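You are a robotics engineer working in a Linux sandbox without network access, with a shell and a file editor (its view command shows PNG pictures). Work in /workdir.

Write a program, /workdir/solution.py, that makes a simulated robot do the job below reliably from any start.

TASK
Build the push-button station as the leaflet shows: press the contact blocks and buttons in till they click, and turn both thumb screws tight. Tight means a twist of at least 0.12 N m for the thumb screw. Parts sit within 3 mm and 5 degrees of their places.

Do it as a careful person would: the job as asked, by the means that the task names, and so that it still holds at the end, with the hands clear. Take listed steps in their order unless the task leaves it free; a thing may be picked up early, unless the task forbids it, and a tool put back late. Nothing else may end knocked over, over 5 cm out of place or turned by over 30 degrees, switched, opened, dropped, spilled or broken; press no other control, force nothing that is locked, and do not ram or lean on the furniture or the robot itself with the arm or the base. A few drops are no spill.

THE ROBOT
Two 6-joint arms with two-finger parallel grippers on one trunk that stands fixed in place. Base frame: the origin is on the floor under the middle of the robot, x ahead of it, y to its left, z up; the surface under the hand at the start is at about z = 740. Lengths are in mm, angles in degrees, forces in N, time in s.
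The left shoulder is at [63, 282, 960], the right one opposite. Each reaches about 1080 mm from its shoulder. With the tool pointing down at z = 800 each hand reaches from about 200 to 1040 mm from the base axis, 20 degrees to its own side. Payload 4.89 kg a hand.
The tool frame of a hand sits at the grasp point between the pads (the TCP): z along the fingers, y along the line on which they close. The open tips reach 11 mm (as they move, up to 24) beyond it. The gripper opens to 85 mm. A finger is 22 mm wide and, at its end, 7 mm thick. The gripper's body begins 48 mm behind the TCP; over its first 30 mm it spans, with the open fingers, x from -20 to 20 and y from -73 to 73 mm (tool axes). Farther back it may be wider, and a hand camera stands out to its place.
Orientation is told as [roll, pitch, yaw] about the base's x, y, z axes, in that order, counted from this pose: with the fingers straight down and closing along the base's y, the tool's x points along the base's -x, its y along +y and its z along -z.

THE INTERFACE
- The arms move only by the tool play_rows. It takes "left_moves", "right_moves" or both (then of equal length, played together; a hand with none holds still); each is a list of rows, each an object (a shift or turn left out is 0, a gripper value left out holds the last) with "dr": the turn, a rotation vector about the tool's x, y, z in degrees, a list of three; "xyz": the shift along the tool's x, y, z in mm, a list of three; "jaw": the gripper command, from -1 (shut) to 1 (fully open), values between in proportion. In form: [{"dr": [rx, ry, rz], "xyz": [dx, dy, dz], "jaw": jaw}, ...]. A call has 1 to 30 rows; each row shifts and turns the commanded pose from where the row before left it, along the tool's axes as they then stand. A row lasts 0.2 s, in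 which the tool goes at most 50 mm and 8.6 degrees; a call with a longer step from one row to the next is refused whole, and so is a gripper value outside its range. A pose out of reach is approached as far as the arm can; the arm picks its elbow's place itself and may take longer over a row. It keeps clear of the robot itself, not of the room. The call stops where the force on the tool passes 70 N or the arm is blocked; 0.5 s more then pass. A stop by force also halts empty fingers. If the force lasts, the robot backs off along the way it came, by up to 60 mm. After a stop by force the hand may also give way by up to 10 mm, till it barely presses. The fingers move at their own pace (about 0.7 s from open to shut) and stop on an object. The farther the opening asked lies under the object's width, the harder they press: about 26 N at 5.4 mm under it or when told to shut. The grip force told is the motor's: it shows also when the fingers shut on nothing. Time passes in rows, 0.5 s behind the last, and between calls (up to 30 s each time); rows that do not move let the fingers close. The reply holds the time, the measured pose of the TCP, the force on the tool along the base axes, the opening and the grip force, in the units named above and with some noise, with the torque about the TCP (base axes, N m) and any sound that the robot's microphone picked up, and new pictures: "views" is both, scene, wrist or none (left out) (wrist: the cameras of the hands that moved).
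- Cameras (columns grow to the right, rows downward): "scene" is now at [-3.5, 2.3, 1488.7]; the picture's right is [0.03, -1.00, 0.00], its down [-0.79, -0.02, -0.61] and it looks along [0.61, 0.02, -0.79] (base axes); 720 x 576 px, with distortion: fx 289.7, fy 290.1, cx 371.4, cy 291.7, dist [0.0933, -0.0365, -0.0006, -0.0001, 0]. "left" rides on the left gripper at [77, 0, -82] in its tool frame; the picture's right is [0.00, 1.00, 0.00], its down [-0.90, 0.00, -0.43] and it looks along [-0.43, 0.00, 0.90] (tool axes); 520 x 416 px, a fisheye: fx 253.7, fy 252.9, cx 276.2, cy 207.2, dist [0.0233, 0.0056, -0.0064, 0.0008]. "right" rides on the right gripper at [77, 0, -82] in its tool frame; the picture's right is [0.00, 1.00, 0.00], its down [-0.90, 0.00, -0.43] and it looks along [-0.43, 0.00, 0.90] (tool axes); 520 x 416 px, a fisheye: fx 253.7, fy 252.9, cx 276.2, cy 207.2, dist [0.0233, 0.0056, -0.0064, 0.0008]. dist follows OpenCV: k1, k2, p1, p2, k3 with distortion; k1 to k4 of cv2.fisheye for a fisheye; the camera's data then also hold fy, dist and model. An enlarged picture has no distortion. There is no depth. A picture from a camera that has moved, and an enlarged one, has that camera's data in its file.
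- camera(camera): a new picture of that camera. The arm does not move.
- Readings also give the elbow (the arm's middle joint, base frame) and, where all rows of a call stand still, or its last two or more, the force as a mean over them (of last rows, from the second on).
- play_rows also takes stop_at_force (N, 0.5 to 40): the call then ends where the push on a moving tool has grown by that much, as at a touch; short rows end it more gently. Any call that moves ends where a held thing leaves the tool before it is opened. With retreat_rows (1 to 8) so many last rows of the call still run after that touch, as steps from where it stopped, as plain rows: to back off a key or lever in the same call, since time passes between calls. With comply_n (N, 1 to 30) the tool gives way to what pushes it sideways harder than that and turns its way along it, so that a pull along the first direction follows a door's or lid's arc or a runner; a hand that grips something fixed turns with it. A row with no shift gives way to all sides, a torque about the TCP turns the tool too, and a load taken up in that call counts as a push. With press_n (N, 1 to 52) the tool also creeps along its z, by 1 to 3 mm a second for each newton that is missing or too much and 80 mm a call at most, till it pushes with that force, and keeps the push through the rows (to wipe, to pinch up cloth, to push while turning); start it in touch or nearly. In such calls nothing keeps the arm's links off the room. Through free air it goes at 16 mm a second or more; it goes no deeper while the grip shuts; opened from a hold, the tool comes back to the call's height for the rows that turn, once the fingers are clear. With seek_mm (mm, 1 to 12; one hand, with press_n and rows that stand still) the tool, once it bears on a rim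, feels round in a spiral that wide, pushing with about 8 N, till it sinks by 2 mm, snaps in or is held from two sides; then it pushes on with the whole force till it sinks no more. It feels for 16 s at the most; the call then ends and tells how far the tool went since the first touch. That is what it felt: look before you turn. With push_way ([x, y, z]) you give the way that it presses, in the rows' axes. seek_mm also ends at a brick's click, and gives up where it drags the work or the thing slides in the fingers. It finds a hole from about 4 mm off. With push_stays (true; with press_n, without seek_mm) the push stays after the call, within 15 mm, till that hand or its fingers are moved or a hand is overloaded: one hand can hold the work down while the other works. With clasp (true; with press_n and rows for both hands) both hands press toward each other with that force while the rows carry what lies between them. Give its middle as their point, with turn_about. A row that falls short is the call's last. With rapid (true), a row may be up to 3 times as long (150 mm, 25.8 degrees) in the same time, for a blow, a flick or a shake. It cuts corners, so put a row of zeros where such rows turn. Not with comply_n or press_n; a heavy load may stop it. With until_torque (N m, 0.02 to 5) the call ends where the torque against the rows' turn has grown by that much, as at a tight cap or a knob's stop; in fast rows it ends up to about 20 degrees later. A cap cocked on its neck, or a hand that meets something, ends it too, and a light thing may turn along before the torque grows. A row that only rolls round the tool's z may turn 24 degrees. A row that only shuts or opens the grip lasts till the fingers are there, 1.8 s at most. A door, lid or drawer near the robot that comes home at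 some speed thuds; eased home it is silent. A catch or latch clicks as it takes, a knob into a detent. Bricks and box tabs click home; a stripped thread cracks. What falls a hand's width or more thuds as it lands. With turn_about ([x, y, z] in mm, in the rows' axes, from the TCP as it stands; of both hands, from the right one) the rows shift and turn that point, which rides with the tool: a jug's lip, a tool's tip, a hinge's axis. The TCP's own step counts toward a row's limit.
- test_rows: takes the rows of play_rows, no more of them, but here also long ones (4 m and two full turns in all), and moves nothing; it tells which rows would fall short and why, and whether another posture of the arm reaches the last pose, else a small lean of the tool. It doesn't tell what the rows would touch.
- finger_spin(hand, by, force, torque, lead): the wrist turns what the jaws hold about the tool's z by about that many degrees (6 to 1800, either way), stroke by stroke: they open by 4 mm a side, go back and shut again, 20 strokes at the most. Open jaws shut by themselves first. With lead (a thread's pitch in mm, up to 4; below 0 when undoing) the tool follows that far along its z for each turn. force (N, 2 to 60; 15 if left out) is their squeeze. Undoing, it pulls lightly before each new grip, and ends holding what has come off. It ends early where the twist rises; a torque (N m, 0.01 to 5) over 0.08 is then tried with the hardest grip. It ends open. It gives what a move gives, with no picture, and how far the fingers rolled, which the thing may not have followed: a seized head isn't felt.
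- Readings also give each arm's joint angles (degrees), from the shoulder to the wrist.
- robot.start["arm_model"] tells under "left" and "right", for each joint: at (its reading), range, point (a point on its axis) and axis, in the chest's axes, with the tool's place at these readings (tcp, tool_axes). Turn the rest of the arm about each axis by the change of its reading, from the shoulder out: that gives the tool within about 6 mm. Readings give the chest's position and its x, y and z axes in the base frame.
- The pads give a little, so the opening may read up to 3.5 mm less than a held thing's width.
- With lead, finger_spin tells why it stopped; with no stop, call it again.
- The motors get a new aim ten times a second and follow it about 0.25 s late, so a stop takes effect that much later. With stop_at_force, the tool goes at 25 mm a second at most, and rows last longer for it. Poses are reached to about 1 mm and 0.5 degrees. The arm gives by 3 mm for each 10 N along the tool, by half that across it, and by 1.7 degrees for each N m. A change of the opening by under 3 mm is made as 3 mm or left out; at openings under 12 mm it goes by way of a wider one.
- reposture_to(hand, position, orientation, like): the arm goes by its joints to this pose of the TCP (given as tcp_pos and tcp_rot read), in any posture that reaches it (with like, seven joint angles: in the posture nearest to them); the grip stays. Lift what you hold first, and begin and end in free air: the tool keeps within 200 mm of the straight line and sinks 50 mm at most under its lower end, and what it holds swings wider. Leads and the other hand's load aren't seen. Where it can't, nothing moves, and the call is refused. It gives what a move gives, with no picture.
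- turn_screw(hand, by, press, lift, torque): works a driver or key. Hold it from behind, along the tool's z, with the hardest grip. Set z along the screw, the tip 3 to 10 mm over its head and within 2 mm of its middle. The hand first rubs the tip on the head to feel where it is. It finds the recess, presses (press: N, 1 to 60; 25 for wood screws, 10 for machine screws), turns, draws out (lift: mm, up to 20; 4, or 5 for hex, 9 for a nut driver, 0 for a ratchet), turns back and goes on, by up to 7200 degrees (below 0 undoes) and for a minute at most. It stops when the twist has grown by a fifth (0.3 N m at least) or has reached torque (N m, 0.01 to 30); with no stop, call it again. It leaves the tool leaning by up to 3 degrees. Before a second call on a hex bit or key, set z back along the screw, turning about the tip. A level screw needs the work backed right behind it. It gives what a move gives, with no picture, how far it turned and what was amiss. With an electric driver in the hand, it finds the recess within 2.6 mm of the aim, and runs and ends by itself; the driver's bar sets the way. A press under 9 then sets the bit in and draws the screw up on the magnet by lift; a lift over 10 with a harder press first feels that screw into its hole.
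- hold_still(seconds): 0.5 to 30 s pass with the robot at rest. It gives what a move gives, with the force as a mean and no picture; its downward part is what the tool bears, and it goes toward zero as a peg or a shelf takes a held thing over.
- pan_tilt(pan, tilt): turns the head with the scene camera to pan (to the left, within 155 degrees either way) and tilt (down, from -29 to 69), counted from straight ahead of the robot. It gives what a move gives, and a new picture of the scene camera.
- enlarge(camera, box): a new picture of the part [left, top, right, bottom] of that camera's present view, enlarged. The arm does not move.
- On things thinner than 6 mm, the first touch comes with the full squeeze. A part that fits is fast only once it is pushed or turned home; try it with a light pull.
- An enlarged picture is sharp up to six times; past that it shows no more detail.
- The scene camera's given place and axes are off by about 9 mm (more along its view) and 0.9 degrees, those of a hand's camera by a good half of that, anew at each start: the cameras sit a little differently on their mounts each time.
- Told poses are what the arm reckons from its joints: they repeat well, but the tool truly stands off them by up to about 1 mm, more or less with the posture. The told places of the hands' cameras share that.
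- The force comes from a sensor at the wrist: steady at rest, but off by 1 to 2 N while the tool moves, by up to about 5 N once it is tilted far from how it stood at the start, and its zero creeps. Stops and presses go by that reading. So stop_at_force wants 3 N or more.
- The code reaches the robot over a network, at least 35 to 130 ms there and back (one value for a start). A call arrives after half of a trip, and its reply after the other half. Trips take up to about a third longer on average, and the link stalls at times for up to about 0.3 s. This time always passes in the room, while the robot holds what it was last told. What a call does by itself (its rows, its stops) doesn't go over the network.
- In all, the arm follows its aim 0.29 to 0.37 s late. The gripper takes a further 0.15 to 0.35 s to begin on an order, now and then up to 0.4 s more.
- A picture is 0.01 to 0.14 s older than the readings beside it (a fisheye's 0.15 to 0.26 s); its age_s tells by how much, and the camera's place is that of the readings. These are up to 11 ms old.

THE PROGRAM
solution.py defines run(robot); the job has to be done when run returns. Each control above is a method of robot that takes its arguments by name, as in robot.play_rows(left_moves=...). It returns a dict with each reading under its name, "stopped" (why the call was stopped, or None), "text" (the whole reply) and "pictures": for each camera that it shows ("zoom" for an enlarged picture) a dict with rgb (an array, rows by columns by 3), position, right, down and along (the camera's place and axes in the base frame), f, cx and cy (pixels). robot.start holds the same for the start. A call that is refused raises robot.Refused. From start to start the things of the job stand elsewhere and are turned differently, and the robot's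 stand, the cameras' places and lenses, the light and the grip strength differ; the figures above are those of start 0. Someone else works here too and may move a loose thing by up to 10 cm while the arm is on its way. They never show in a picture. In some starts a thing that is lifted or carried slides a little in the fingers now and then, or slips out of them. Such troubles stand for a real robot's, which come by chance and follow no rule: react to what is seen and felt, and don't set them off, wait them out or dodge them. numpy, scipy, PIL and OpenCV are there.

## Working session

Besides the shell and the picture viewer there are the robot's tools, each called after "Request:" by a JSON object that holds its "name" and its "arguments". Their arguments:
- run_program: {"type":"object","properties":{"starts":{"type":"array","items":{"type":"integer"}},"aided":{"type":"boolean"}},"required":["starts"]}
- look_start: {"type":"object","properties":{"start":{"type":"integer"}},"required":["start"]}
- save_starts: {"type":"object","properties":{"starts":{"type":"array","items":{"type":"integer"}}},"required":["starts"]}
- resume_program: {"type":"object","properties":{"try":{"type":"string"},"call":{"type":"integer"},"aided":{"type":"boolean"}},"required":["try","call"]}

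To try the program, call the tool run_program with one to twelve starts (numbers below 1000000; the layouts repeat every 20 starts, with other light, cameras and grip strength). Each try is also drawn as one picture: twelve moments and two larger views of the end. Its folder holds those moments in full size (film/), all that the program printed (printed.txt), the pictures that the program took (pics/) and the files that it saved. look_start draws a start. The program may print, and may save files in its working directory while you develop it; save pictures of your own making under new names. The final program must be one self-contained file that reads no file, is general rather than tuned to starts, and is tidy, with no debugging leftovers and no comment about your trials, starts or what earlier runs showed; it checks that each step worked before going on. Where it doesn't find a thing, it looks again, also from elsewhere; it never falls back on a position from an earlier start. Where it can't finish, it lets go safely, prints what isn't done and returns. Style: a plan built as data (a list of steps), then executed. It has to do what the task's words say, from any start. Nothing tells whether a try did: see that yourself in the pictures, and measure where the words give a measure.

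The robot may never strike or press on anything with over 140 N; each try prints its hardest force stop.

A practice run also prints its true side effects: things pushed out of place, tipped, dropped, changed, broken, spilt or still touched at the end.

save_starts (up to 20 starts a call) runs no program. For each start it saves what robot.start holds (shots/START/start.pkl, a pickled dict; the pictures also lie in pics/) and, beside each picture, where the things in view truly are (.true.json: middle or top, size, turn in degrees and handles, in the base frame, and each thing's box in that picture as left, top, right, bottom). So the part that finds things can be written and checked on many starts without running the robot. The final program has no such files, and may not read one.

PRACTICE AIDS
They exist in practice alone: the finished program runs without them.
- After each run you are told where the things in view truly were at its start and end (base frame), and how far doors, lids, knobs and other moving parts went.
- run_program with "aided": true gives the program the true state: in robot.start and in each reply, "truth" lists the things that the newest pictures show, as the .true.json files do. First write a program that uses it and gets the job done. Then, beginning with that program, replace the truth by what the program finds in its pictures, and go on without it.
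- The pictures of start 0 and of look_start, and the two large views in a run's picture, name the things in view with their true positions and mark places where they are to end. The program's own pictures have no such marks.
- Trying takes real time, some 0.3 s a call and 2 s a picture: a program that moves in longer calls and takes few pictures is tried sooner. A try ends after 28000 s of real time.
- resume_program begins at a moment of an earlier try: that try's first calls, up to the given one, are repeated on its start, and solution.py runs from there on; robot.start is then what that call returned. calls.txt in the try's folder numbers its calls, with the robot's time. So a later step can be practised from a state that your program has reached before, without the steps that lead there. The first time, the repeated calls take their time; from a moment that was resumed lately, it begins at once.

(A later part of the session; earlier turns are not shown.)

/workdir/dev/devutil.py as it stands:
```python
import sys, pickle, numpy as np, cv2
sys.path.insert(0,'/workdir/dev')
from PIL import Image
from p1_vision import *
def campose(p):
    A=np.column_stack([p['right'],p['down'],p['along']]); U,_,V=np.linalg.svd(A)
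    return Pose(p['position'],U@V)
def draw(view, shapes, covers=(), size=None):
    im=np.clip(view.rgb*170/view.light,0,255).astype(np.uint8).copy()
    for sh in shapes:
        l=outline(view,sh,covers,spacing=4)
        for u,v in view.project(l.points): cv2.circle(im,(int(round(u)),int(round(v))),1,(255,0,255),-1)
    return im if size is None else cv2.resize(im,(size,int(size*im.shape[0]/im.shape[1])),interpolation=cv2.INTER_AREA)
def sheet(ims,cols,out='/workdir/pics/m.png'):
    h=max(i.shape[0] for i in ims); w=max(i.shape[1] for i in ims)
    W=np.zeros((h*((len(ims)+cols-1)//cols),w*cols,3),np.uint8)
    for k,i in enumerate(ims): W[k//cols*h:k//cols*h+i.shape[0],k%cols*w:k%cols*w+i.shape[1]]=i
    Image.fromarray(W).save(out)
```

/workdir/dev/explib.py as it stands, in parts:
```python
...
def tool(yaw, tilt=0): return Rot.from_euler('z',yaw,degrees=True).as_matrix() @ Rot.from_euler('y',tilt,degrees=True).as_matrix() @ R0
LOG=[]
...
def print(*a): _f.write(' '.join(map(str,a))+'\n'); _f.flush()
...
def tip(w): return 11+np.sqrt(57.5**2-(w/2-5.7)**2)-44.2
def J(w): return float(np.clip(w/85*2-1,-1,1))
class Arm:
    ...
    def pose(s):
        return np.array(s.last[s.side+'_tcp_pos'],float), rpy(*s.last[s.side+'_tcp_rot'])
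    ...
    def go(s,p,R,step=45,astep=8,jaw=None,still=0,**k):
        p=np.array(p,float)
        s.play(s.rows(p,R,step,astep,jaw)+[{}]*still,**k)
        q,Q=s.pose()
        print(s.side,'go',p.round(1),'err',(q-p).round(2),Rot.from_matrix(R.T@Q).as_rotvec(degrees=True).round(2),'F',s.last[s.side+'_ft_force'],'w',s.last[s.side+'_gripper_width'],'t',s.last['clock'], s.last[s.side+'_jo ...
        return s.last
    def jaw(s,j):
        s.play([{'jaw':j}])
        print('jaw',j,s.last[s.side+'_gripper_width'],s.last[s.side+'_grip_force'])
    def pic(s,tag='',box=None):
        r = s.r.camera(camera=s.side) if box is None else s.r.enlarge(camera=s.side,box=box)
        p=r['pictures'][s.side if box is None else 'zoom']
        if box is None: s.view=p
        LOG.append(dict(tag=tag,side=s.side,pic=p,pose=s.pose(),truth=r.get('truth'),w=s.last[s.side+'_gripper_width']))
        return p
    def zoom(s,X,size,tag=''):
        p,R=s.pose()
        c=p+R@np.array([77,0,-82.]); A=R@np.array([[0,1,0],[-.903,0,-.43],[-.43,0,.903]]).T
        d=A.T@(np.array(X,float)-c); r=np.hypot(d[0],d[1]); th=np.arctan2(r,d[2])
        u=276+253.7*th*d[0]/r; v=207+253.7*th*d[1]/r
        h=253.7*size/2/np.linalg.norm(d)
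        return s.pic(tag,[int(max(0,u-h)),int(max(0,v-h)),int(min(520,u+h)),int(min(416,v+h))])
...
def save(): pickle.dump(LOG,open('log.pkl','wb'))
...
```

View /workdir/start0/pics/000_scene.png

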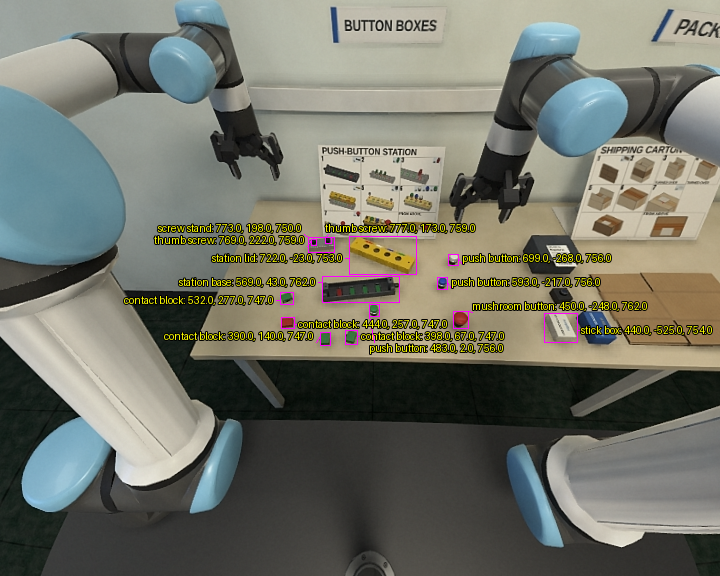

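```bash
cd /workdir && python3 - <<'E'
import pickle,json
L=pickle.load(open('runs/007_start1/log.pkl','rb'))
for i,e in enumerate(L): print(i,e['tag'],e['side'],e['pic']['rgb'].shape,round(e['pic']['f']))
for t in L[0]['truth']: print(t)
for r in ('003','004','005','006','008'):
    L=pickle.load(open(f'runs/{r}_start0/log.pkl','rb')); print(r,[(i,e['tag']) for i,e in enumerate(L)])
E
cat dev/measure2.py dev/measure3.py dev/mont.py
```

```text
0 scene scene (576, 720, 3) 318
1 scenezoom scene (579, 720, 3) 516
2 station lid left (520, 520, 3) 392
3 station base left (520, 520, 3) 327
4 contact block left (520, 520, 3) 1068
5 thumb screw left (520, 520, 3) 850
6 wide left (416, 520, 3) 254
7 station lid right (520, 520, 3) 390
8 station base right (520, 520, 3) 328
9 push button right (520, 520, 3) 1057
10 push button right (520, 520, 3) 1058
11 push button right (520, 520, 3) 1058
12 mushroom button right (520, 520, 3) 1117
13 wide right (416, 520, 3) 254
{'name': 'station base', 'centre': [478.0, 136.0, 762.0], 'size': [247.0, 58.0, 44.0], 'yaw': -160.0, 'tilt': 0, 'foot_top_z': [740.0, 783.0]}
{'name': 'station lid', 'centre': [641.0, -153.0, 753.0], 'size': [230.0, 58.0, 26.0], 'yaw': -117.0, 'tilt': 0, 'foot_top_z': [740.0, 766.0]}
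{'name': 'contact block', 'centre': [489.0, -52.0, 747.0], 'size': [14.0, 32.0, 28.0], 'yaw': -70.0, 'tilt': 90, 'foot_top_z': [740.0, 754.0]}
{'name': 'push button', 'centre': [409.0, -199.0, 756.0], 'size': [30.0, 30.0, 33.0], 'yaw': 112.0, 'tilt': 0, 'foot_top_z': [740.0, 773.0]}
{'name': 'contact block', 'centre': [602.0, 319.0, 747.0], 'size': [14.0, 32.0, 28.0], 'yaw': 107.0, 'tilt': 90, 'foot_top_z': [740.0, 754.0]}
{'name': 'push button', 'centre': [403.0, -106.0, 756.0], 'size': [30.0, 30.0, 33.0], 'yaw': 141.0, 'tilt': 0, 'foot_top_z': [740.0, 773.0]}
{'name': 'contact block', 'centre': [479.0, 267.0, 747.0], 'size': [14.0, 32.0, 28.0], 'yaw': 2.0, 'tilt': 90, 'foot_top_z': [740.0, 754.0]}
{'name': 'push button', 'centre': [554.0, 21.0, 756.0], 'size': [30.0, 30.0, 33.0], 'yaw': -174.0, 'tilt': 0, 'foot_top_z': [740.0, 773.0]}
{'name': 'contact block', 'centre': [435.0, 317.0, 747.0], 'size': [14.0, 32.0, 28.0], 'yaw': -99.0, 'tilt': 90, 'foot_top_z': [740.0, 754.0]}
{'name': 'mushroom button', 'centre': [503.0, -115.0, 762.0], 'size': [40.0, 40.0, 44.0], 'yaw': -72.0, 'tilt': 0, 'foot_top_z': [740.0, 784.0]}
{'name': 'thumb screw', 'centre': [713.0, 219.0, 759.0], 'size': [18.0, 18.0, 30.0], 'yaw': 68.0, 'tilt': 0, 'foot_top_z': [744.0, 774.0]}
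{'name': 'thumb screw', 'centre': [694.0, 172.0, 759.0], 'size': [18.0, 18.0, 30.0], 'yaw': 68.0, 'tilt': 0, 'foot_top_z': [744.0, 774.0]}
{'name': 'sensor box', 'centre': [390.0, -568.0, 758.0], 'size': [52.0, 85.0, 36.0], 'yaw': -90.0, 'tilt': 0, 'foot_top_z': [740.0, 776.0]}
{'name': 'shipping carton left bottom flap', 'centre': [390.0, -720.0, 748.0], 'handles': [[361.0, -744.0, 749.0]], 'moves': 'turns', 'axis': [0.0, -1.0, 0.03], 'pivot': [429.0, -720.0, 748.0], 'now': 0.0, 'shut_open': [90.0, 0.0]}
{'name': 'shipping carton front bottom flap', 'centre': [386.0, -755.0, 742.0], 'handles': [[357.0, -719.0, 742.0]], 'moves': 'turns', 'axis': [0.0, 1.0, 0.0], 'pivot': [425.0, -755.0, 742.0], 'now': 0.0, 'shut_open': [90.0, 0.0]}
{'name': 'stick box', 'centre': [390.0, -475.0, 754.0], 'size': [46.0, 75.0, 28.0], 'yaw': -90.0, 'tilt': 0, 'foot_top_z': [740.0, 768.0]}
003 [(0, 'base'), (1, 'base'), (2, 'base'), (3, 'base'), (4, 'base'), (5, 'base'), (6, 'base'), (7, 'base'), (8, 'base'), (9, 'base')]
004 [(0, 'base'), (1, 'base'), (2, 'base'), (3, 'base'), (4, 'base'), (5, 'base'), (6, 'base'), (7, 'base'), (8, 'p'), (9, 'p'), (10, 'p'), (11, 'p'), (12, 'p'), (13, '')]
005 [(0, 'lid'), (1, 'lid'), (2, 'lid'), (3, 'lid'), (4, 'lid'), (5, 'lid'), (6, ''), (7, ''), (8, ''), (9, ''), (10, '')]
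006 [(0, ''), (1, ''), (2, ''), (3, ''), (4, ''), (5, '')]
008 [(0, 'button grasp'), (1, 'button held'), (2, 'button side'), (3, 'mushroom grasp'), (4, 'mushroom held'), (5, 'mushroom side'), (6, 'screw grasp'), (7, 'screw held'), (8, 'screw side')]
from bundle import *
L=pickle.load(open('/workdir/runs/004_start0/log.pkl','rb'))[:8]+[e for e in pickle.load(open('/workdir/runs/003_start0/log.pkl','rb')) if 'dist' not in e['pic']]
tint=table_tint(L[-1]['pic']['rgb']); print(tint)
V=[View(e['pic'],campose(e['pic']),tint) for e in L]
def base(P):
    s=[Solid('grey',box(both(P['L']),both(P['W']),(0,P['H'])),hides=False)]
    for sg in(-1,1):
        s.append(Solid(None,box(both(P['L']),(sg*P['W'],sg*(P['W']-2.5)),(0,P['H']))))
        s.append(Solid('grey',box((sg*P['b0'],sg*P['b1']),both(P['bw']),(3,P['bh']))))
        s.append(Solid('black',drum((P['hd'],P['bh']+.01),x=sg*P['hx'])))
        for t in(-1,1): s.append(Solid('grey',box((sg*P['q0'],sg*P['q1']),(t*15.5,t*26),(3,P['qh']))+box((sg*(P['q0']+3),sg*(P['q1']-3)),(t*18.5,t*23),(P['qt'],))))
    s.append(Solid('grey',[(-x,y,z+P['gz']) for y,z,x in drum((15,115),(15,P['gl']-4),(9,P['gl']),sides=16)]))
    for k,c in enumerate(['green']*3+['red']):
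        x=(k-1.5)*P['pitch']
        s.append(Solid(c,box(both(P['pw'],x),both(P['pl']),(P['pz'],))))
        for sg in(-1,1):
            s.append(Solid(None,box((x+sg*7.3,x+sg*10),both(12),(3,7))))
            s.append(Solid(None,box(both(5,x),(sg*16.3,sg*19),(3,7))))
    return placed(s,level(P['x'],P['y'],740+P['z'],P['yaw']))
u=np.array([np.cos(np.radians(98)),np.sin(np.radians(98))])*8.5
P0=dict(L=115,W=29,H=21,b0=95,b1=111,bw=12,bh=43.5,hd=6,hx=102,q0=101,q1=112,qh=26,qt=32,gz=11,gl=132,pitch=42,pw=6,pl=14,pz=3.1,x=569+u[0],y=43+u[1],z=0,yaw=98,cx=0,cy=0,cz=0,ca=0,cb=0,cc=0)
told=[campose(e['pic']) for e in L]; tcp=[Pose(*e['pose'])@MOUNT for e in L]

for k in range(len(L)):
    for a in 'xyzabc': P0[f'v{k}{a}']=0.
P0.update(cx=-2.1,cy=4.6,cz=-6.5,ca=-.19,cb=.61,cc=-.1,x=567.86,y=51.8,yaw=98.42,pz=4,q0=101,q1=112.5,qh=28,qt=33.7,hd=5.5,bh=43)
prior={f'v{k}{a}':(0.5 if a in 'xyz' else 2) for k in range(len(L)) for a in 'xyzabc'}
cams=lambda P,k: tcp[k]@corr(P,f'v{k}')@corr(P)
vk=[k for k in prior if k[-1] in 'xyz']
P=bundle(V,cams,base,P0,vk,[1.5,1],prior=prior)
P=bundle(V,cams,base,P,[k for k in P0 if k not in('z','b0','L') and k not in prior]+vk,[1,.6,.4],prior=prior)
print({k:round(float(v),2) for k,v in P.items() if k not in prior}); print(np.array([P[k] for k in vk]).reshape(-1,3).round(2).tolist())
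sheet([draw(v,[base(P)],size=400) for v in V[:8]],4); pickle.dump(P,open('P_base.pkl','wb'))
from bundle import *
C=dict(cx=-2.1,cy=4.6,cz=-6.5,ca=-.19,cb=.61,cc=-.1)
tint=np.array([1,0.9135,0.731])
def setup(L):
    V=[View(e['pic'],campose(e['pic']),tint) for e in L]; tcp=[Pose(*e['pose'])@MOUNT for e in L]
    vk={f'v{k}{a}':0. for k in range(len(L)) for a in 'xyzabc'}
    return V,(lambda P,k: tcp[k]@corr(P,f'v{k}')@corr(P)),vk
def run(L,build,P0,fixed,spans0=[3,2]):
    V,cams,vk=setup(L); dims=[k for k in P0 if k not in fixed]
    P=dict(P0,**C,**vk); prior={k:.6 for k in vk}; prior.update({k:.1 for k in dims}); vv=[k for k in vk if k[-1] in 'xyz']
    P=bundle(V,cams,build,P,[k for k in('x','y','yaw') if k in P0],spans0,verbose=False)
    P=bundle(V,cams,build,P,dims+vv,[1.5,1,.6,.4],prior=prior,verbose=False)
    print({k:round(float(P[k]),2) for k in P0}, np.array([P[k] for k in vv]).reshape(-1,3).round(2).tolist())
    return [draw(v,[build(P)],size=400) for v in V]
L=pickle.load(open('/workdir/runs/005_start0/log.pkl','rb'))[:6]
def lid(P):
    s=[Solid('yellow',box(both(P['L']),both(P['W']),(0,P['H'])))]
    for k,c in enumerate(['green','blue','grey','red']):
        x=(k-1.5)*P['pitch']
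        s.append(Solid(c,box(both(P['lw'],x),(P['l0'],P['l1']),(P['H']+.01,))))
        s.append(Solid('grey',drum((P['d'],P['H']-P['t']),(P['d'],P['H']),x=x),bore=True))
    for sg in(-1,1): s.append(Solid('grey',drum((P['ds'],P['H']-P['t']),(P['ds'],P['H']),x=sg*P['hx']),bore=True))
    s[0].hides=False
    return placed(s,level(P['x'],P['y'],740,P['yaw']))
ims=run(L,lid,dict(L=115,W=29,H=26,pitch=42,lw=15,l0=-26,l1=-19,d=22.5,ds=6,t=3,hx=102,x=722,y=-23,yaw=63),['L'])
L4=pickle.load(open('/workdir/runs/004_start0/log.pkl','rb'))
def block(P):
    s=[Solid('green',box(both(7-P['c']),both(P['w']-P['c']),(0,))+box(both(7),both(P['w']),(P['c'],P['h']))),Solid('black',box(both(P['px']),both(P['py']),(P['h'],P['ph'])))]
    return placed(s,level(P['x'],P['y'],747,P['yaw'])@Pose((-14,0,0),turn(Y*90)))
ims+=run(L4[8:11],block,dict(c=1,w=16,h=25,px=3,py=4,ph=28,x=532,y=277,yaw=-151),[])
sheet(ims[:1]+ims[3:4]+ims[6:],5,'/workdir/pics/m2.png')
import sys
from PIL import Image
def mont(files,out,cols=2,scale=1):
    ims=[Image.open(f).convert('RGB') for f in files]
    ims=[i.resize((int(i.width*scale),int(i.height*scale)),Image.LANCZOS) for i in ims]
    w=max(i.width for i in ims); h=max(i.height for i in ims)
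    W=Image.new('RGB',(w*cols,h*((len(ims)+cols-1)//cols)))
    for k,i in enumerate(ims): W.paste(i,((k%cols)*w,(k//cols)*h))
    W.save(out)
if __name__=='__main__':
    mont(sys.argv[4:],sys.argv[1],int(sys.argv[2]),float(sys.argv[3]))
```

```bash
cd /workdir && python3 - <<'E'
import pickle,sys
sys.path.insert(0,'dev')
from devutil import *
L=pickle.load(open('runs/008_start0/log.pkl','rb'))
ims=[cv2.resize(e['pic']['rgb'],(360,360),interpolation=cv2.INTER_AREA) for e in L]
L=pickle.load(open('runs/007_start1/log.pkl','rb'))
ims+=[cv2.resize(L[i]['pic']['rgb'],(360,360),interpolation=cv2.INTER_AREA) for i in (2,3,4)]
sheet(ims,4)
E
```

```text
(no output)
```

View /workdir/pics/m.png

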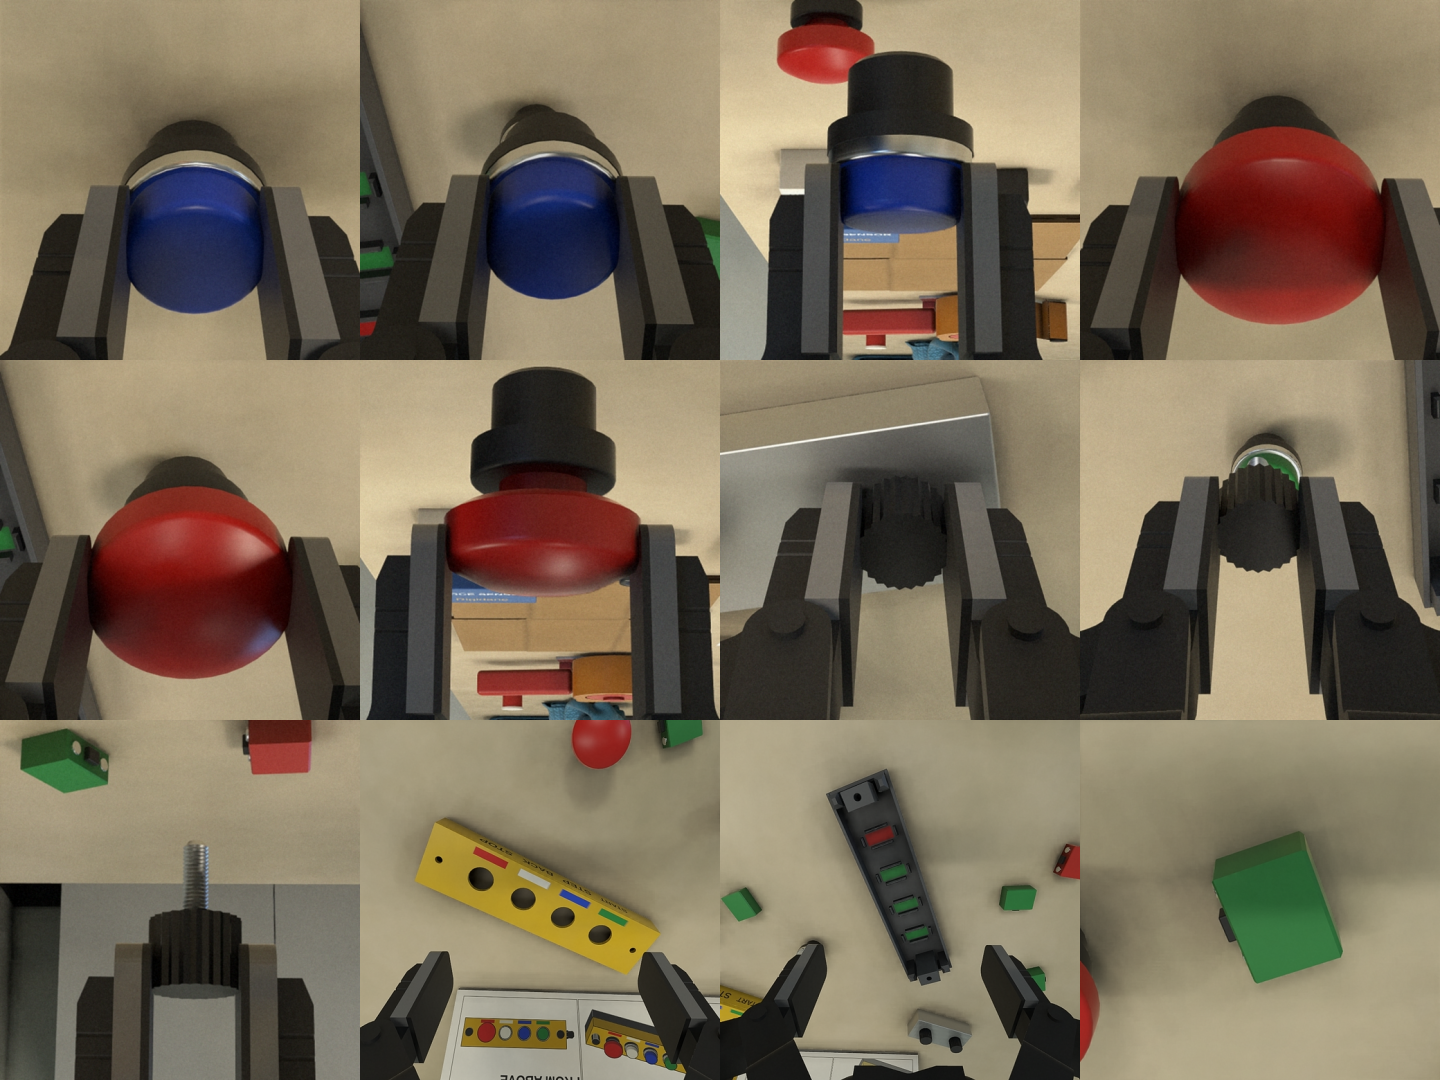

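```bash
cd /workdir && cat > dev/e2.py <<'E'
def RZ(a): return Rot.from_euler('z',a,degrees=True).as_matrix()
def RX(a): return Rot.from_euler('x',a,degrees=True).as_matrix()
def txt(r): print('   TEXT',r['text'].replace('\n',' | ')[:900])
def run(robot):
    L=Arm(robot,'left'); Rr=Arm(robot,'right')
    B=np.array([567.86,51.8,740.]); by=98.42; u=RZ(by)[:,0]
    # block at 532,277 plunger yaw -151
    d=RZ(-151)[:,0]; c=np.array([532,277,747.])-1.5*d
    yaw=29   # camera toward plunger
    R=tool(yaw); p=c+[0,0,-5+tip(32)]
    L.go(p+[0,0,80],R,jaw=J(44)); L.go(p,R,step=12,still=1); L.jaw(-1)
    blockinA=(R.T@(c-p))
    L.go(p+[0,0,90],R)
    H=np.array([430,0,830.])
    L.go(H+[0,60,60],tool(90))
    RA=tool(90,45); L.go(H-RA@blockinA,RA,still=1); L.zoom(H,80,'A held')
    RB=RX(45)@tool(0); zb=RB[:,2]; print('zb',zb,'plunger',RA[:,0])
    pb=H-zb*(tip(14)-0.5+0)    # tips 12 mm under the top
    Rr.go(pb-zb*70,RB,jaw=J(28)); Rr.go(pb-zb*25,RB,step=15,still=1); Rr.zoom(H,80,'B near'); 
    txt(Rr.go(pb,RB,step=10,still=1,stop_at_force=6)); Rr.jaw(-1); txt(Rr.last); Rr.zoom(H,80,'B grip')
    LOG.append(dict(tag='scene',pic=robot.enlarge(camera='scene',box=[240,160,500,400])['pictures']['zoom']))
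    L.jaw(J(44)); L.go(L.cmd[0]-RA[:,2]*60,RA,step=15); txt(L.last)
    L.go([450,400,1050],tool(0))
    Rr.zoom(H,80,'B held')
    seat=B-63*u; R=tool(by-90)
    z=lambda h: np.array([0,0,h+13+tip(14)])   # block bottom h above the table
    Rr.go(seat+z(80),R); 
    E
E
python3 - <<'E'
s=open('/workdir/dev/e2.py').read()
s=s[:s.index("    seat=B-63*u")]
s+='''    seat=B-63*u; R=tool(by-90)
    z=lambda h: np.array([0,0,h+13+tip(14)])
    Rr.go(seat+z(80),R); Rr.go(seat+z(12),R,step=15,still=2); Rr.zoom(seat+[0,0,12],80,'hover')
    for h in (9,8,7,6,5,4,3,2,1,0,-1,-2,-3,-4):
        Rr.go(seat+z(h),R,still=2); t=Rr.last['text']
        if 'click' in t: txt(Rr.last)
        if abs(Rr.last['right_ft_force'][2])>30: break
    Rr.zoom(seat+[0,0,12],80,'pressed')
    Rr.jaw(J(26)); Rr.go(seat+z(80),R); Rr.zoom(seat+[0,0,12],100,'done')
    # lid
    c=np.array([722,-23,766.]); R=tool(63); p=c+[0,0,-18+tip(58)]
    Rr.go(p+[0,0,80],R,jaw=J(72)); Rr.go(p,R,step=12,still=1); Rr.jaw(-1); Rr.go(p+[0,0,70],R,still=2)
    R=tool(by); z=lambda h: np.array([0,0,h+8+tip(58)])
    Rr.go(B+z(70),R); Rr.go(B+z(48),R,step=12,still=2); Rr.pic('lid hover')
    for h in (40,34,30,27,25,23,22,21,20,19,18):
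        Rr.go(B+z(h),R,still=2)
        if abs(Rr.last['right_ft_force'][2])>12: break
    Rr.jaw(J(72)); Rr.go(B+z(120),R); Rr.pic('lid on')
    Rr.go([450,-400,1050],tool(0))
    # screw
    p=np.array([769,222,774-11+tip(18)]); R=tool(0)
    L.go(p+[0,0,70],R,jaw=J(32)); L.go(p,R,step=12,still=1); L.jaw(-1); L.go(p+[0,0,70],R,step=15)
    hole=B+102*u; z=lambda h: np.array([0,0,h+19+tip(18)])
    L.go(hole+z(70),R); L.go(hole+z(51),R,still=2); L.zoom(hole+[0,0,55],70,'screw hover')
    txt(L.go(hole+z(30),R,step=3,stop_at_force=4,still=0)); L.zoom(hole+[0,0,55],70,'screw in')
    for k in range(3):
        L.last=robot.finger_spin(hand='left',by=1080,torque=0.2,lead=0.8); txt(L.last); L.cmd=L.pose(); L.zoom(hole+[0,0,55],120,'spun')
    L.go(hole+z(120),R); L.pic('end')
    save()
'''
open('/workdir/dev/e2.py','w').write(s)
E
cat dev/explib.py dev/e2.py > solution.py
```

```text
(no output)
```

Request:
{"name": "run_program", "arguments": {"starts": [0], "aided": true}}

```text
start 0: the program ran to its end; ended at 119 s after 76 calls; force stops 0; side effects: none; picture: runs/009_start0/film.png
truly, at the start (base frame, mm): station base middle [569.0, 43.0, 762.0], turned 98.0 degrees; station lid middle [722.0, -23.0, 753.0], turned 63.0 degrees; contact block middle [398.0, 67.0, 747.0], turned 76.0 degrees; push button middle [483.0, 2.0, 756.0], turned 165.0 degrees; contact block middle [390.0, 140.0, 747.0], turned 94.0 degrees; push button middle [593.0, -217.0, 756.0], turned -136.0 degrees; contact block middle [532.0, 277.0, 747.0], turned -151.0 degrees; push button middle [699.0, -268.0, 756.0], turned 133.0 degrees; contact block middle [444.0, 257.0, 747.0], turned 6.0 degrees; mushroom button middle [450.0, -248.0, 762.0],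 turned -17.0 degrees; thumb screw middle [769.0, 222.0, 759.0], turned 100.0 degrees; thumb screw middle [777.0, 173.0, 759.0], turned 100.0 degrees; screw stand middle [773.0, 198.0, 750.0], turned -80.0 degrees; stick box middle [440.0, -525.0, 754.0], turned -90.0 degrees
truly, at the end (base frame, mm): station base middle [569.0, 43.0, 762.0], turned 98.0 degrees; station lid middle [568.0, 52.0, 775.0], turned 98.0 degrees; contact block middle [398.0, 67.0, 747.0], turned 76.0 degrees; push button middle [483.0, 2.0, 756.0], turned 165.0 degrees; contact block middle [390.0, 140.0, 747.0], turned 94.0 degrees; push button middle [593.0, -217.0, 756.0], turned -136.0 degrees; contact block middle [490.0, 197.0, 747.0], turned -134.0 degrees; push button middle [699.0, -268.0, 756.0], turned 133.0 degrees; contact block middle [444.0, 257.0, 747.0], turned 6.0 degrees; mushroom button middle [450.0, -248.0, 762.0], turned -17.0 degrees; thumb screw middle [553.0, 153.0, 792.0], turned -64.0 degrees; thumb screw middle [777.0, 175.0, 759.0], turned 100.0 degrees; screw stand middle [773.0, 199.0, 750.0], turned -81.0 degrees; stick box middle [440.0, -525.0, 754.0], turned -90.0 degrees; wrist camera middle [553.0, -570.0, 758.0], turned -86.0 degrees; sensor box middle [440.0, -618.0, 758.0], turned -90.0 degrees
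```

```bash
cd /workdir && cut -c1-700 runs/009_start0/dbg.txt | sed 's/\[[-0-9., ]*\] {}$//' | cut -c1-1000
```

```text
left go [533.3 277.7 845.4] err [-0.31 -0.13 -0.57] [ 0.1 -0.   0. ] F [-0.8, -0.9, 0.2] w 44.4 t 2.1 
left go [533.3 277.7 765.4] err [-0.21 -0.23  0.03] [ 0.2 -0.   0. ] F [0.7, -1.3, 0.3] w 44.4 t 4.4 
jaw -1 0.0 21.0
left go [533.3 277.7 855.4] err [ 0.09 -0.23  0.13] [ 0.2 -0.1  0. ] F [-0.4, -1.1, -1.5] w 0.0 t 7.0 
left go [430.  60. 890.] err [-1.  -0.2 -0.8] [-0.1 -0.3 -0. ] F [0.3, 0.4, -0.3] w 0.0 t 9.3 
left go [430.  13. 843.] err [0.   0.71 0.11] [ 0.03 -0.2   0.07] F [-1.8, -2.5, -1.5] w 0.0 t 11.3 
zb [ 0.          0.70710678 -0.70710678] plunger [-1.57009246e-16 -7.07106781e-01  7.07106781e-01]
right go [430.  -66.3 896.3] err [0.   0.02 0.28] [ 0.2  -0.14  0.  ] F [-0.5, -0.5, -0.3] w 27.5 t 13.3 
right go [430.  -34.5 864.5] err [0.4 0.5 0. ] [ 0.   -0.14 -0.  ] F [-1.0, -1.2, 0.1] w 27.5 t 14.8 
STOP stopped in row 4 (right hand): the force on the tool changed by as much as was asked (hand on the other arm); the commanded pose now lies on the row's line, as far along as the tool got
right go [430.  -16.8 846.8] err [ 0.4  -5.78  7.48] [-0.1  -0.07 -0.07] F [-0.6, -0.8, 0.2] w 27.5 t 16.6 
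   TEXT clock: 16.6 | left_tcp_pos: [430.3, 14.8, 842.3] | left_tcp_rot: [-0.1, 44.8, 89.9] | left_ft_force: [-1.5, -2.3, -1.7] | left_torque: [0.11, -0.13, 0.16] | left_gripper_width: 0.0 | left_grip_force: 21.0 | left_joint angles: [14.6, 23.2, 0.0, 133.9, 171.2, 47.0, 110.1] | left_elbow: [220.3, 371.1, 1351.0] | right_tcp_pos: [430.4, -22.6, 854.3] | right_tcp_rot: [45.1, -0.1, 0.0] | right_ft_force: [-0.6, -0.8, 0.2] | right_torque: [0.15, -0.08, -0.06] | right_gripper_width: 27.5 | right_grip_force: 0.6 | right_joint angles: [13.4, 20.6, 0.0, 134.5, 168.4, 46.4, 18.7] | right_elbow: [204.1, -378.1, 1358.0] | right joints allow a turn about the tool's z of: [150.0, -190.0] | chest posit
jaw -1 0.0 21.4
   TEXT clock: 18.1 | left_tcp_pos: [430.0, 14.7, 842.4] | left_tcp_rot: [-0.1, 44.8, 89.9] | left_ft_force: [-1.8, -2.3, -1.7] | left_mean force: [-1.89, -2.28, -1.5] | left_torque: [0.16, -0.17, 0.21] | left_gripper_width: 0.0 | left_grip_force: 20.8 | left_joint angles: [14.6, 23.2, 0.0, 133.9, 171.1, 47.0, 110.1] | left_elbow: [220.3, 371.1, 1351.0] | right_tcp_pos: [430.1, -22.9, 854.5] | right_tcp_rot: [45.1, -0.1, 0.0] | right_ft_force: [-0.5, -1.6, 0.1] | right_mean force: [-0.81, -1.29, 0.15] | right_torque: [0.14, -0.04, -0.02] | right_gripper_width: 0.0 | right_grip_force: 21.4 | right_joint angles: [13.4, 20.6, 0.0, 134.5, 168.3, 46.4, 18.7] | right_elbow: [204.1, -379.2, 1358.1]
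jaw 0.03529411764705892 44.0 0.0
left go [430.   55.4 885.4] err [-0.6   2.08 -1.12] [ 0.1 -0.1  0. ] F [-1.3, -2.5, -2.1] w 44.0 t 21.5 
   TEXT clock: 21.5 | left_tcp_pos: [429.4, 57.5, 884.3] | left_tcp_rot: [-0.1, 44.9, 90.0] | left_ft_force: [-1.3, -2.5, -2.1] | left_torque: [0.02, -0.11, 0.14] | left_gripper_width: 44.0 | left_grip_force: 0.0 | left_joint angles: [8.7, 12.2, 0.0, 136.2, 157.1, 45.8, 102.1] | left_elbow: [148.1, 400.2, 1374.9] | right_tcp_pos: [430.1, -22.8, 854.4] | right_tcp_rot: [45.1, -0.1, 0.0] | right_ft_force: [-1.0, -1.4, -0.2] | right_torque: [0.18, -0.1, -0.07] | right_gripper_width: 0.0 | right_grip_force: 21.1 | right_joint angles: [13.4, 20.6, 0.0, 134.5, 168.4, 46.4, 18.7] | right_elbow: [204.1, -379.2, 1358.1] | left joints allow a turn about the tool's z of: [270.0, -70.0] | chest position
left go [ 450.  400. 1050.] err [-0.8  0.3  1.9] [0. 0. 0.] F [-0.8, -0.5, -0.1] w 44.0 t 24.8 
right go [577.1 -10.5 857.3] err [-0.48 -0.08 -0.59] [-0.2   0.3   0.12] F [0.1, -0.3, -0.1] w 0.0 t 26.8 
right go [577.1 -10.5 789.3] err [-0.68  0.02 -0.19] [0.   0.   0.22] F [-0.4, 0.0, 0.3] w 0.0 t 28.9 
right go [577.1 -10.5 786.3] err [-0.58  0.12 -0.09] [0.   0.   0.22] F [-0.5, -0.2, 0.4] w 0.0 t 30.3 
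right go [577.1 -10.5 785.3] err [-0.58  0.12 -0.19] [0.   0.   0.22] F [-0.4, 0.3, 0.1] w 0.0 t 31.6 
right go [577.1 -10.5 784.3] err [-0.68  0.12 -0.19] [0.   0.   0.22] F [-0.3, 0.3, 0.1] w 0.0 t 32.8 
right go [577.1 -10.5 783.3] err [-0.58  0.22 -0.09] [0.   0.   0.22] F [-0.2, 0.5, 0.5] w 0.0 t 34.1 
right go [577.1 -10.5 782.3] err [-0.58  0.02 -0.29] [0.   0.   0.22] F [0.1, 0.0, 0.1] w 0.0 t 35.4 
right go [577.1 -10.5 781.3] err [-0.58  0.22 -0.09] [0.   0.   0.22] F [0.1, 0.1, -0.1] w 0.0 t 36.7 
right go [577.1 -10.5 780.3] err [-0.68  0.12 -0.19] [0.   0.   0.22] F [-0.1, 0.1, 0.0] w 0.0 t 38.0 
right go [577.1 -10.5 779.3] err [-0.48  0.12 -0.29] [0.   0.   0.22] F [-0.1, 0.3, 0.0] w 0.0 t 39.3 
right go [577.1 -10.5 778.3] err [-0.48  0.22 -0.19] [0.   0.   0.22] F [-0.2, 0.4, 0.4] w 0.0 t 40.6 
right go [577.1 -10.5 777.3] err [-0.38  0.12 -0.39] [0.   0.   0.22] F [-0.3, 0.2, 0.1] w 0.0 t 41.9 
right go [577.1 -10.5 776.3] err [-0.38  0.12 -0.09] [0.   0.   0.22] F [0.1, 0.0, 0.3] w 0.0 t 43.3 
right go [577.1 -10.5 775.3] err [-0.38  0.12 -0.19] [0.   0.   0.22] F [-0.3, 0.1, 0.0] w 0.0 t 44.6 
right go [577.1 -10.5 774.3] err [-0.38 -0.08 -0.19] [0.   0.   0.22] F [-0.1, 0.2, 0.1] w 0.0 t 45.9 
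right go [577.1 -10.5 773.3] err [-0.38  0.22  0.01] [0.   0.   0.22] F [-0.1, 0.3, 0.2] w 0.0 t 47.2 
jaw -0.388235294117647 26.0 0.1
right go [577.1 -10.5 857.3] err [-1.28 -0.08 -0.69] [-0.1  -0.    0.22] F [0.0, -0.1, -0.2] w 26.0 t 49.8 
right go [722.  -23.  847.4] err [-0.1  -0.4   0.43] [-0.1  0.3  0. ] F [-0.2, 0.1, 0.1] w 72.8 t 52.0 
right go [722.  -23.  767.4] err [-0.3  -0.6  -0.47] [-0.   0.3  0.2] F [-0.1, 0.1, 0.4] w 72.8 t 54.4 
jaw -1 58.1 25.4
right go [722.  -23.  837.4] err [-0.6  -0.1  -0.27] [-0.1  0.2  0.2] F [0.0, 0.3, -1.7] w 58.1 t 58.0 
right go [567.9  51.8 837.4] err [-0.76 -0.2  -0.47] [-0.    0.1   0.22] F [0.0, 0.2, -1.1] w 58.1 t 59.7 
right go [567.9  51.8 815.4] err [-0.26 -0.1  -0.37] [-0.    0.1   0.32] F [-0.2, 0.6, -1.6] w 58.1 t 61.2 
right go [567.9  51.8 807.4] err [-0.56  0.   -0.37] [-0.    0.1   0.32] F [0.0, -0.2, -1.5] w 58.1 t 62.5 
right go [567.9  51.8 801.4] err [-0.66 -0.2  -0.37] [-0.    0.1   0.32] F [-0.6, 0.2, -1.3] w 58.1 t 63.8 
right go [567.9  51.8 797.4] err [ 0.14 -0.3   0.73] [0.1  0.5  0.22] F [1.9, -0.1, 1.0] w 58.1 t 65.1 
right go [567.9  51.8 794.4] err [ 0.04 -0.2   1.83] [0.3  0.5  0.22] F [3.3, 0.5, 1.7] w 58.1 t 66.4 
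right go [567.9  51.8 792.4] err [-0.26  0.1   1.63] [0.3  0.5  0.22] F [3.3, 0.9, 1.6] w 58.1 t 67.7 
right go [567.9  51.8 790.4] err [-0.16  0.1   3.43] [0.3  0.5  0.12] F [2.7, -0.5, 5.7] w 58.1 t 69.0 
right go [567.9  51.8 789.4] err [-0.06  0.1   4.33] [0.2  0.4  0.12] F [2.1, -1.2, 8.5] w 58.1 t 70.3 
right go [567.9  51.8 788.4] err [0.04 0.1  5.23] [0.1  0.3  0.12] F [1.6, -1.6, 10.6] w 58.1 t 71.5 
right go [567.9  51.8 787.4] err [0.14 0.1  6.23] [0.1  0.3  0.12] F [0.8, -2.0, 12.5] w 58.1 t 72.9 
jaw 0.6941176470588235 72.4 0.0
right go [567.9  51.8 887.4] err [-0.46  0.2   0.43] [0.1  0.2  0.12] F [-0.5, 0.1, -0.3] w 72.4 t 76.3 
right go [ 450. -400. 1050.] err [-1.8  0.3 -0.4] [-0.  -0.3 -0.1] F [-0.1, 0.5, 0.1] w 72.4 t 79.7 
left go [769.  222.  857.2] err [ 0.1   1.2  -0.21] [-0.5  0.2 -0.1] F [-1.3, -0.3, -0.3] w 31.9 t 82.4 
left go [769.  222.  787.2] err [-0.2   2.5   0.39] [-0.3  0.  -0.1] F [-0.6, -0.3, 0.2] w 31.9 t 84.5 
jaw -1 18.0 25.9
left go [769.  222.  857.2] err [-0.3   1.8  -0.41] [-0.3  0.  -0.1] F [0.0, -0.3, -1.3] w 18.0 t 87.7 
left go [552.9 152.7 853.2] err [-0.52  2.4  -0.91] [-0.3  0.  -0.1] F [-0.3, -0.5, -0.2] w 18.0 t 89.5 
left go [552.9 152.7 834.2] err [-0.52  2.1  -0.61] [-0.3  0.  -0.1] F [-0.8, 0.0, 0.0] w 18.0 t 90.8 
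STOP stopped in row 3 (left hand): the force on the tool changed by as much as was asked; the commanded pose now lies on the row's line, as far along as the tool got
left go [552.9 152.7 813.2] err [-0.22  2.3  17.19] [-0.3  0.  -0.1] F [-0.7, -1.1, -0.2] w 17.6 t 92.2 
   TEXT clock: 92.2 | left_tcp_pos: [552.7, 155.0, 830.4] | left_tcp_rot: [0.3, 0.0, 0.1] | left_ft_force: [-0.7, -1.1, -0.2] | left_torque: [-0.01, -0.05, 0.0] | left_gripper_width: 17.6 | left_grip_force: 25.5 | left_joint angles: [14.6, 23.2, 0.0, 112.0, 135.1, 90.3, 14.6] | left_elbow: [219.9, 371.0, 1351.1] | right_tcp_pos: [448.5, -399.6, 1049.7] | right_tcp_rot: [-0.3, -0.2, 0.2] | right_ft_force: [-0.5, 0.3, 0.1] | right_torque: [-0.05, -0.06, 0.01] | right_gripper_width: 72.4 | right_grip_force: 0.0 | right_joint angles: [-17.0, -16.4, 0.0, 117.6, 101.5, 90.2, -17.3] | right_elbow: [-52.9, -378.0, 1368.0] | left joints allow a turn about the tool's z of: [190.0, -160.0] | chest posi
   TEXT clock: 112.9 | left_tcp_pos: [552.8, 155.0, 830.5] | left_tcp_rot: [0.9, 0.2, 10.1] | left_ft_force: [-0.6, -0.1, 0.3] | left_mean force: [-0.61, -0.15, 0.68] | left_torque: [0.02, -0.1, -0.01] | left_gripper_width: 0.0 | left_grip_force: 21.0 | left_joint angles: [14.7, 23.4, 0.0, 111.5, 134.3, 90.7, 24.8] | left_elbow: [221.0, 369.9, 1349.9] | right_tcp_pos: [448.5, -399.7, 1049.7] | right_tcp_rot: [-0.3, -0.2, 0.2] | right_ft_force: [-0.5, 0.3, 0.0] | right_mean force: [-0.54, 0.25, -0.01] | right_torque: [-0.05, -0.07, 0.0] | right_gripper_width: 72.4 | right_grip_force: 0.0 | right_joint angles: [-17.0, -16.4, 0.0, 117.6, 101.5, 90.2, -17.3] | right_elbow: [-52.9, -378.0, 1368.0
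   TEXT clock: 115.2 | left_tcp_pos: [552.8, 155.0, 830.5] | left_tcp_rot: [0.9, 0.2, 10.1] | left_ft_force: [-0.7, -0.3, -0.2] | left_mean force: [-0.53, -0.15, 0.04] | left_torque: [0.04, -0.1, -0.02] | left_gripper_width: 0.0 | left_grip_force: 20.7 | left_joint angles: [14.7, 23.4, 0.0, 111.5, 134.3, 90.7, 24.8] | left_elbow: [221.0, 369.9, 1349.9] | right_tcp_pos: [448.5, -399.7, 1049.7] | right_tcp_rot: [-0.3, -0.2, 0.2] | right_ft_force: [-0.3, 0.3, -0.1] | right_mean force: [-0.52, 0.24, 0.0] | right_torque: [-0.04, -0.03, 0.0] | right_gripper_width: 72.4 | right_grip_force: 0.0 | right_joint angles: [-17.0, -16.4, 0.0, 117.6, 101.5, 90.2, -17.3] | right_elbow: [-52.9, -378.0, 1368.0
   TEXT clock: 117.4 | left_tcp_pos: [552.8, 155.0, 830.5] | left_tcp_rot: [0.9, 0.2, 10.1] | left_ft_force: [-0.4, -0.1, 0.4] | left_mean force: [-0.51, -0.15, 0.08] | left_torque: [0.03, -0.08, -0.01] | left_gripper_width: 0.0 | left_grip_force: 20.9 | left_joint angles: [14.7, 23.4, 0.0, 111.5, 134.3, 90.7, 24.8] | left_elbow: [221.0, 369.9, 1349.9] | right_tcp_pos: [448.5, -399.7, 1049.8] | right_tcp_rot: [-0.3, -0.2, 0.2] | right_ft_force: [-0.7, 0.2, 0.2] | right_mean force: [-0.55, 0.25, -0.01] | right_torque: [-0.03, -0.1, 0.0] | right_gripper_width: 72.4 | right_grip_force: 0.0 | right_joint angles: [-17.0, -16.4, 0.0, 117.6, 101.5, 90.2, -17.3] | right_elbow: [-52.9, -378.0, 1368.0
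left go [552.9 152.7 903.2] err [-0.02 -0.1  -0.61] [ 0.2 -0.1 -0.2] F [0.2, -1.3, -1.3] w 0.0 t 118.6 
```

```bash
cd /workdir && python3 - <<'E'
import pickle,sys
sys.path.insert(0,'dev')
from devutil import *
L=pickle.load(open('runs/009_start0/log.pkl','rb'))
print([e['tag'] for e in L])
ims=[cv2.resize(e['pic']['rgb'],(300,300),interpolation=cv2.INTER_AREA) for e in L]
sheet(ims,6)
E
```

```text
['A held', 'B near', 'B grip', 'scene', 'B held', 'hover', 'pressed', 'done', 'lid hover', 'lid on', 'screw hover', 'screw in', 'spun', 'spun', 'spun', 'end']
```

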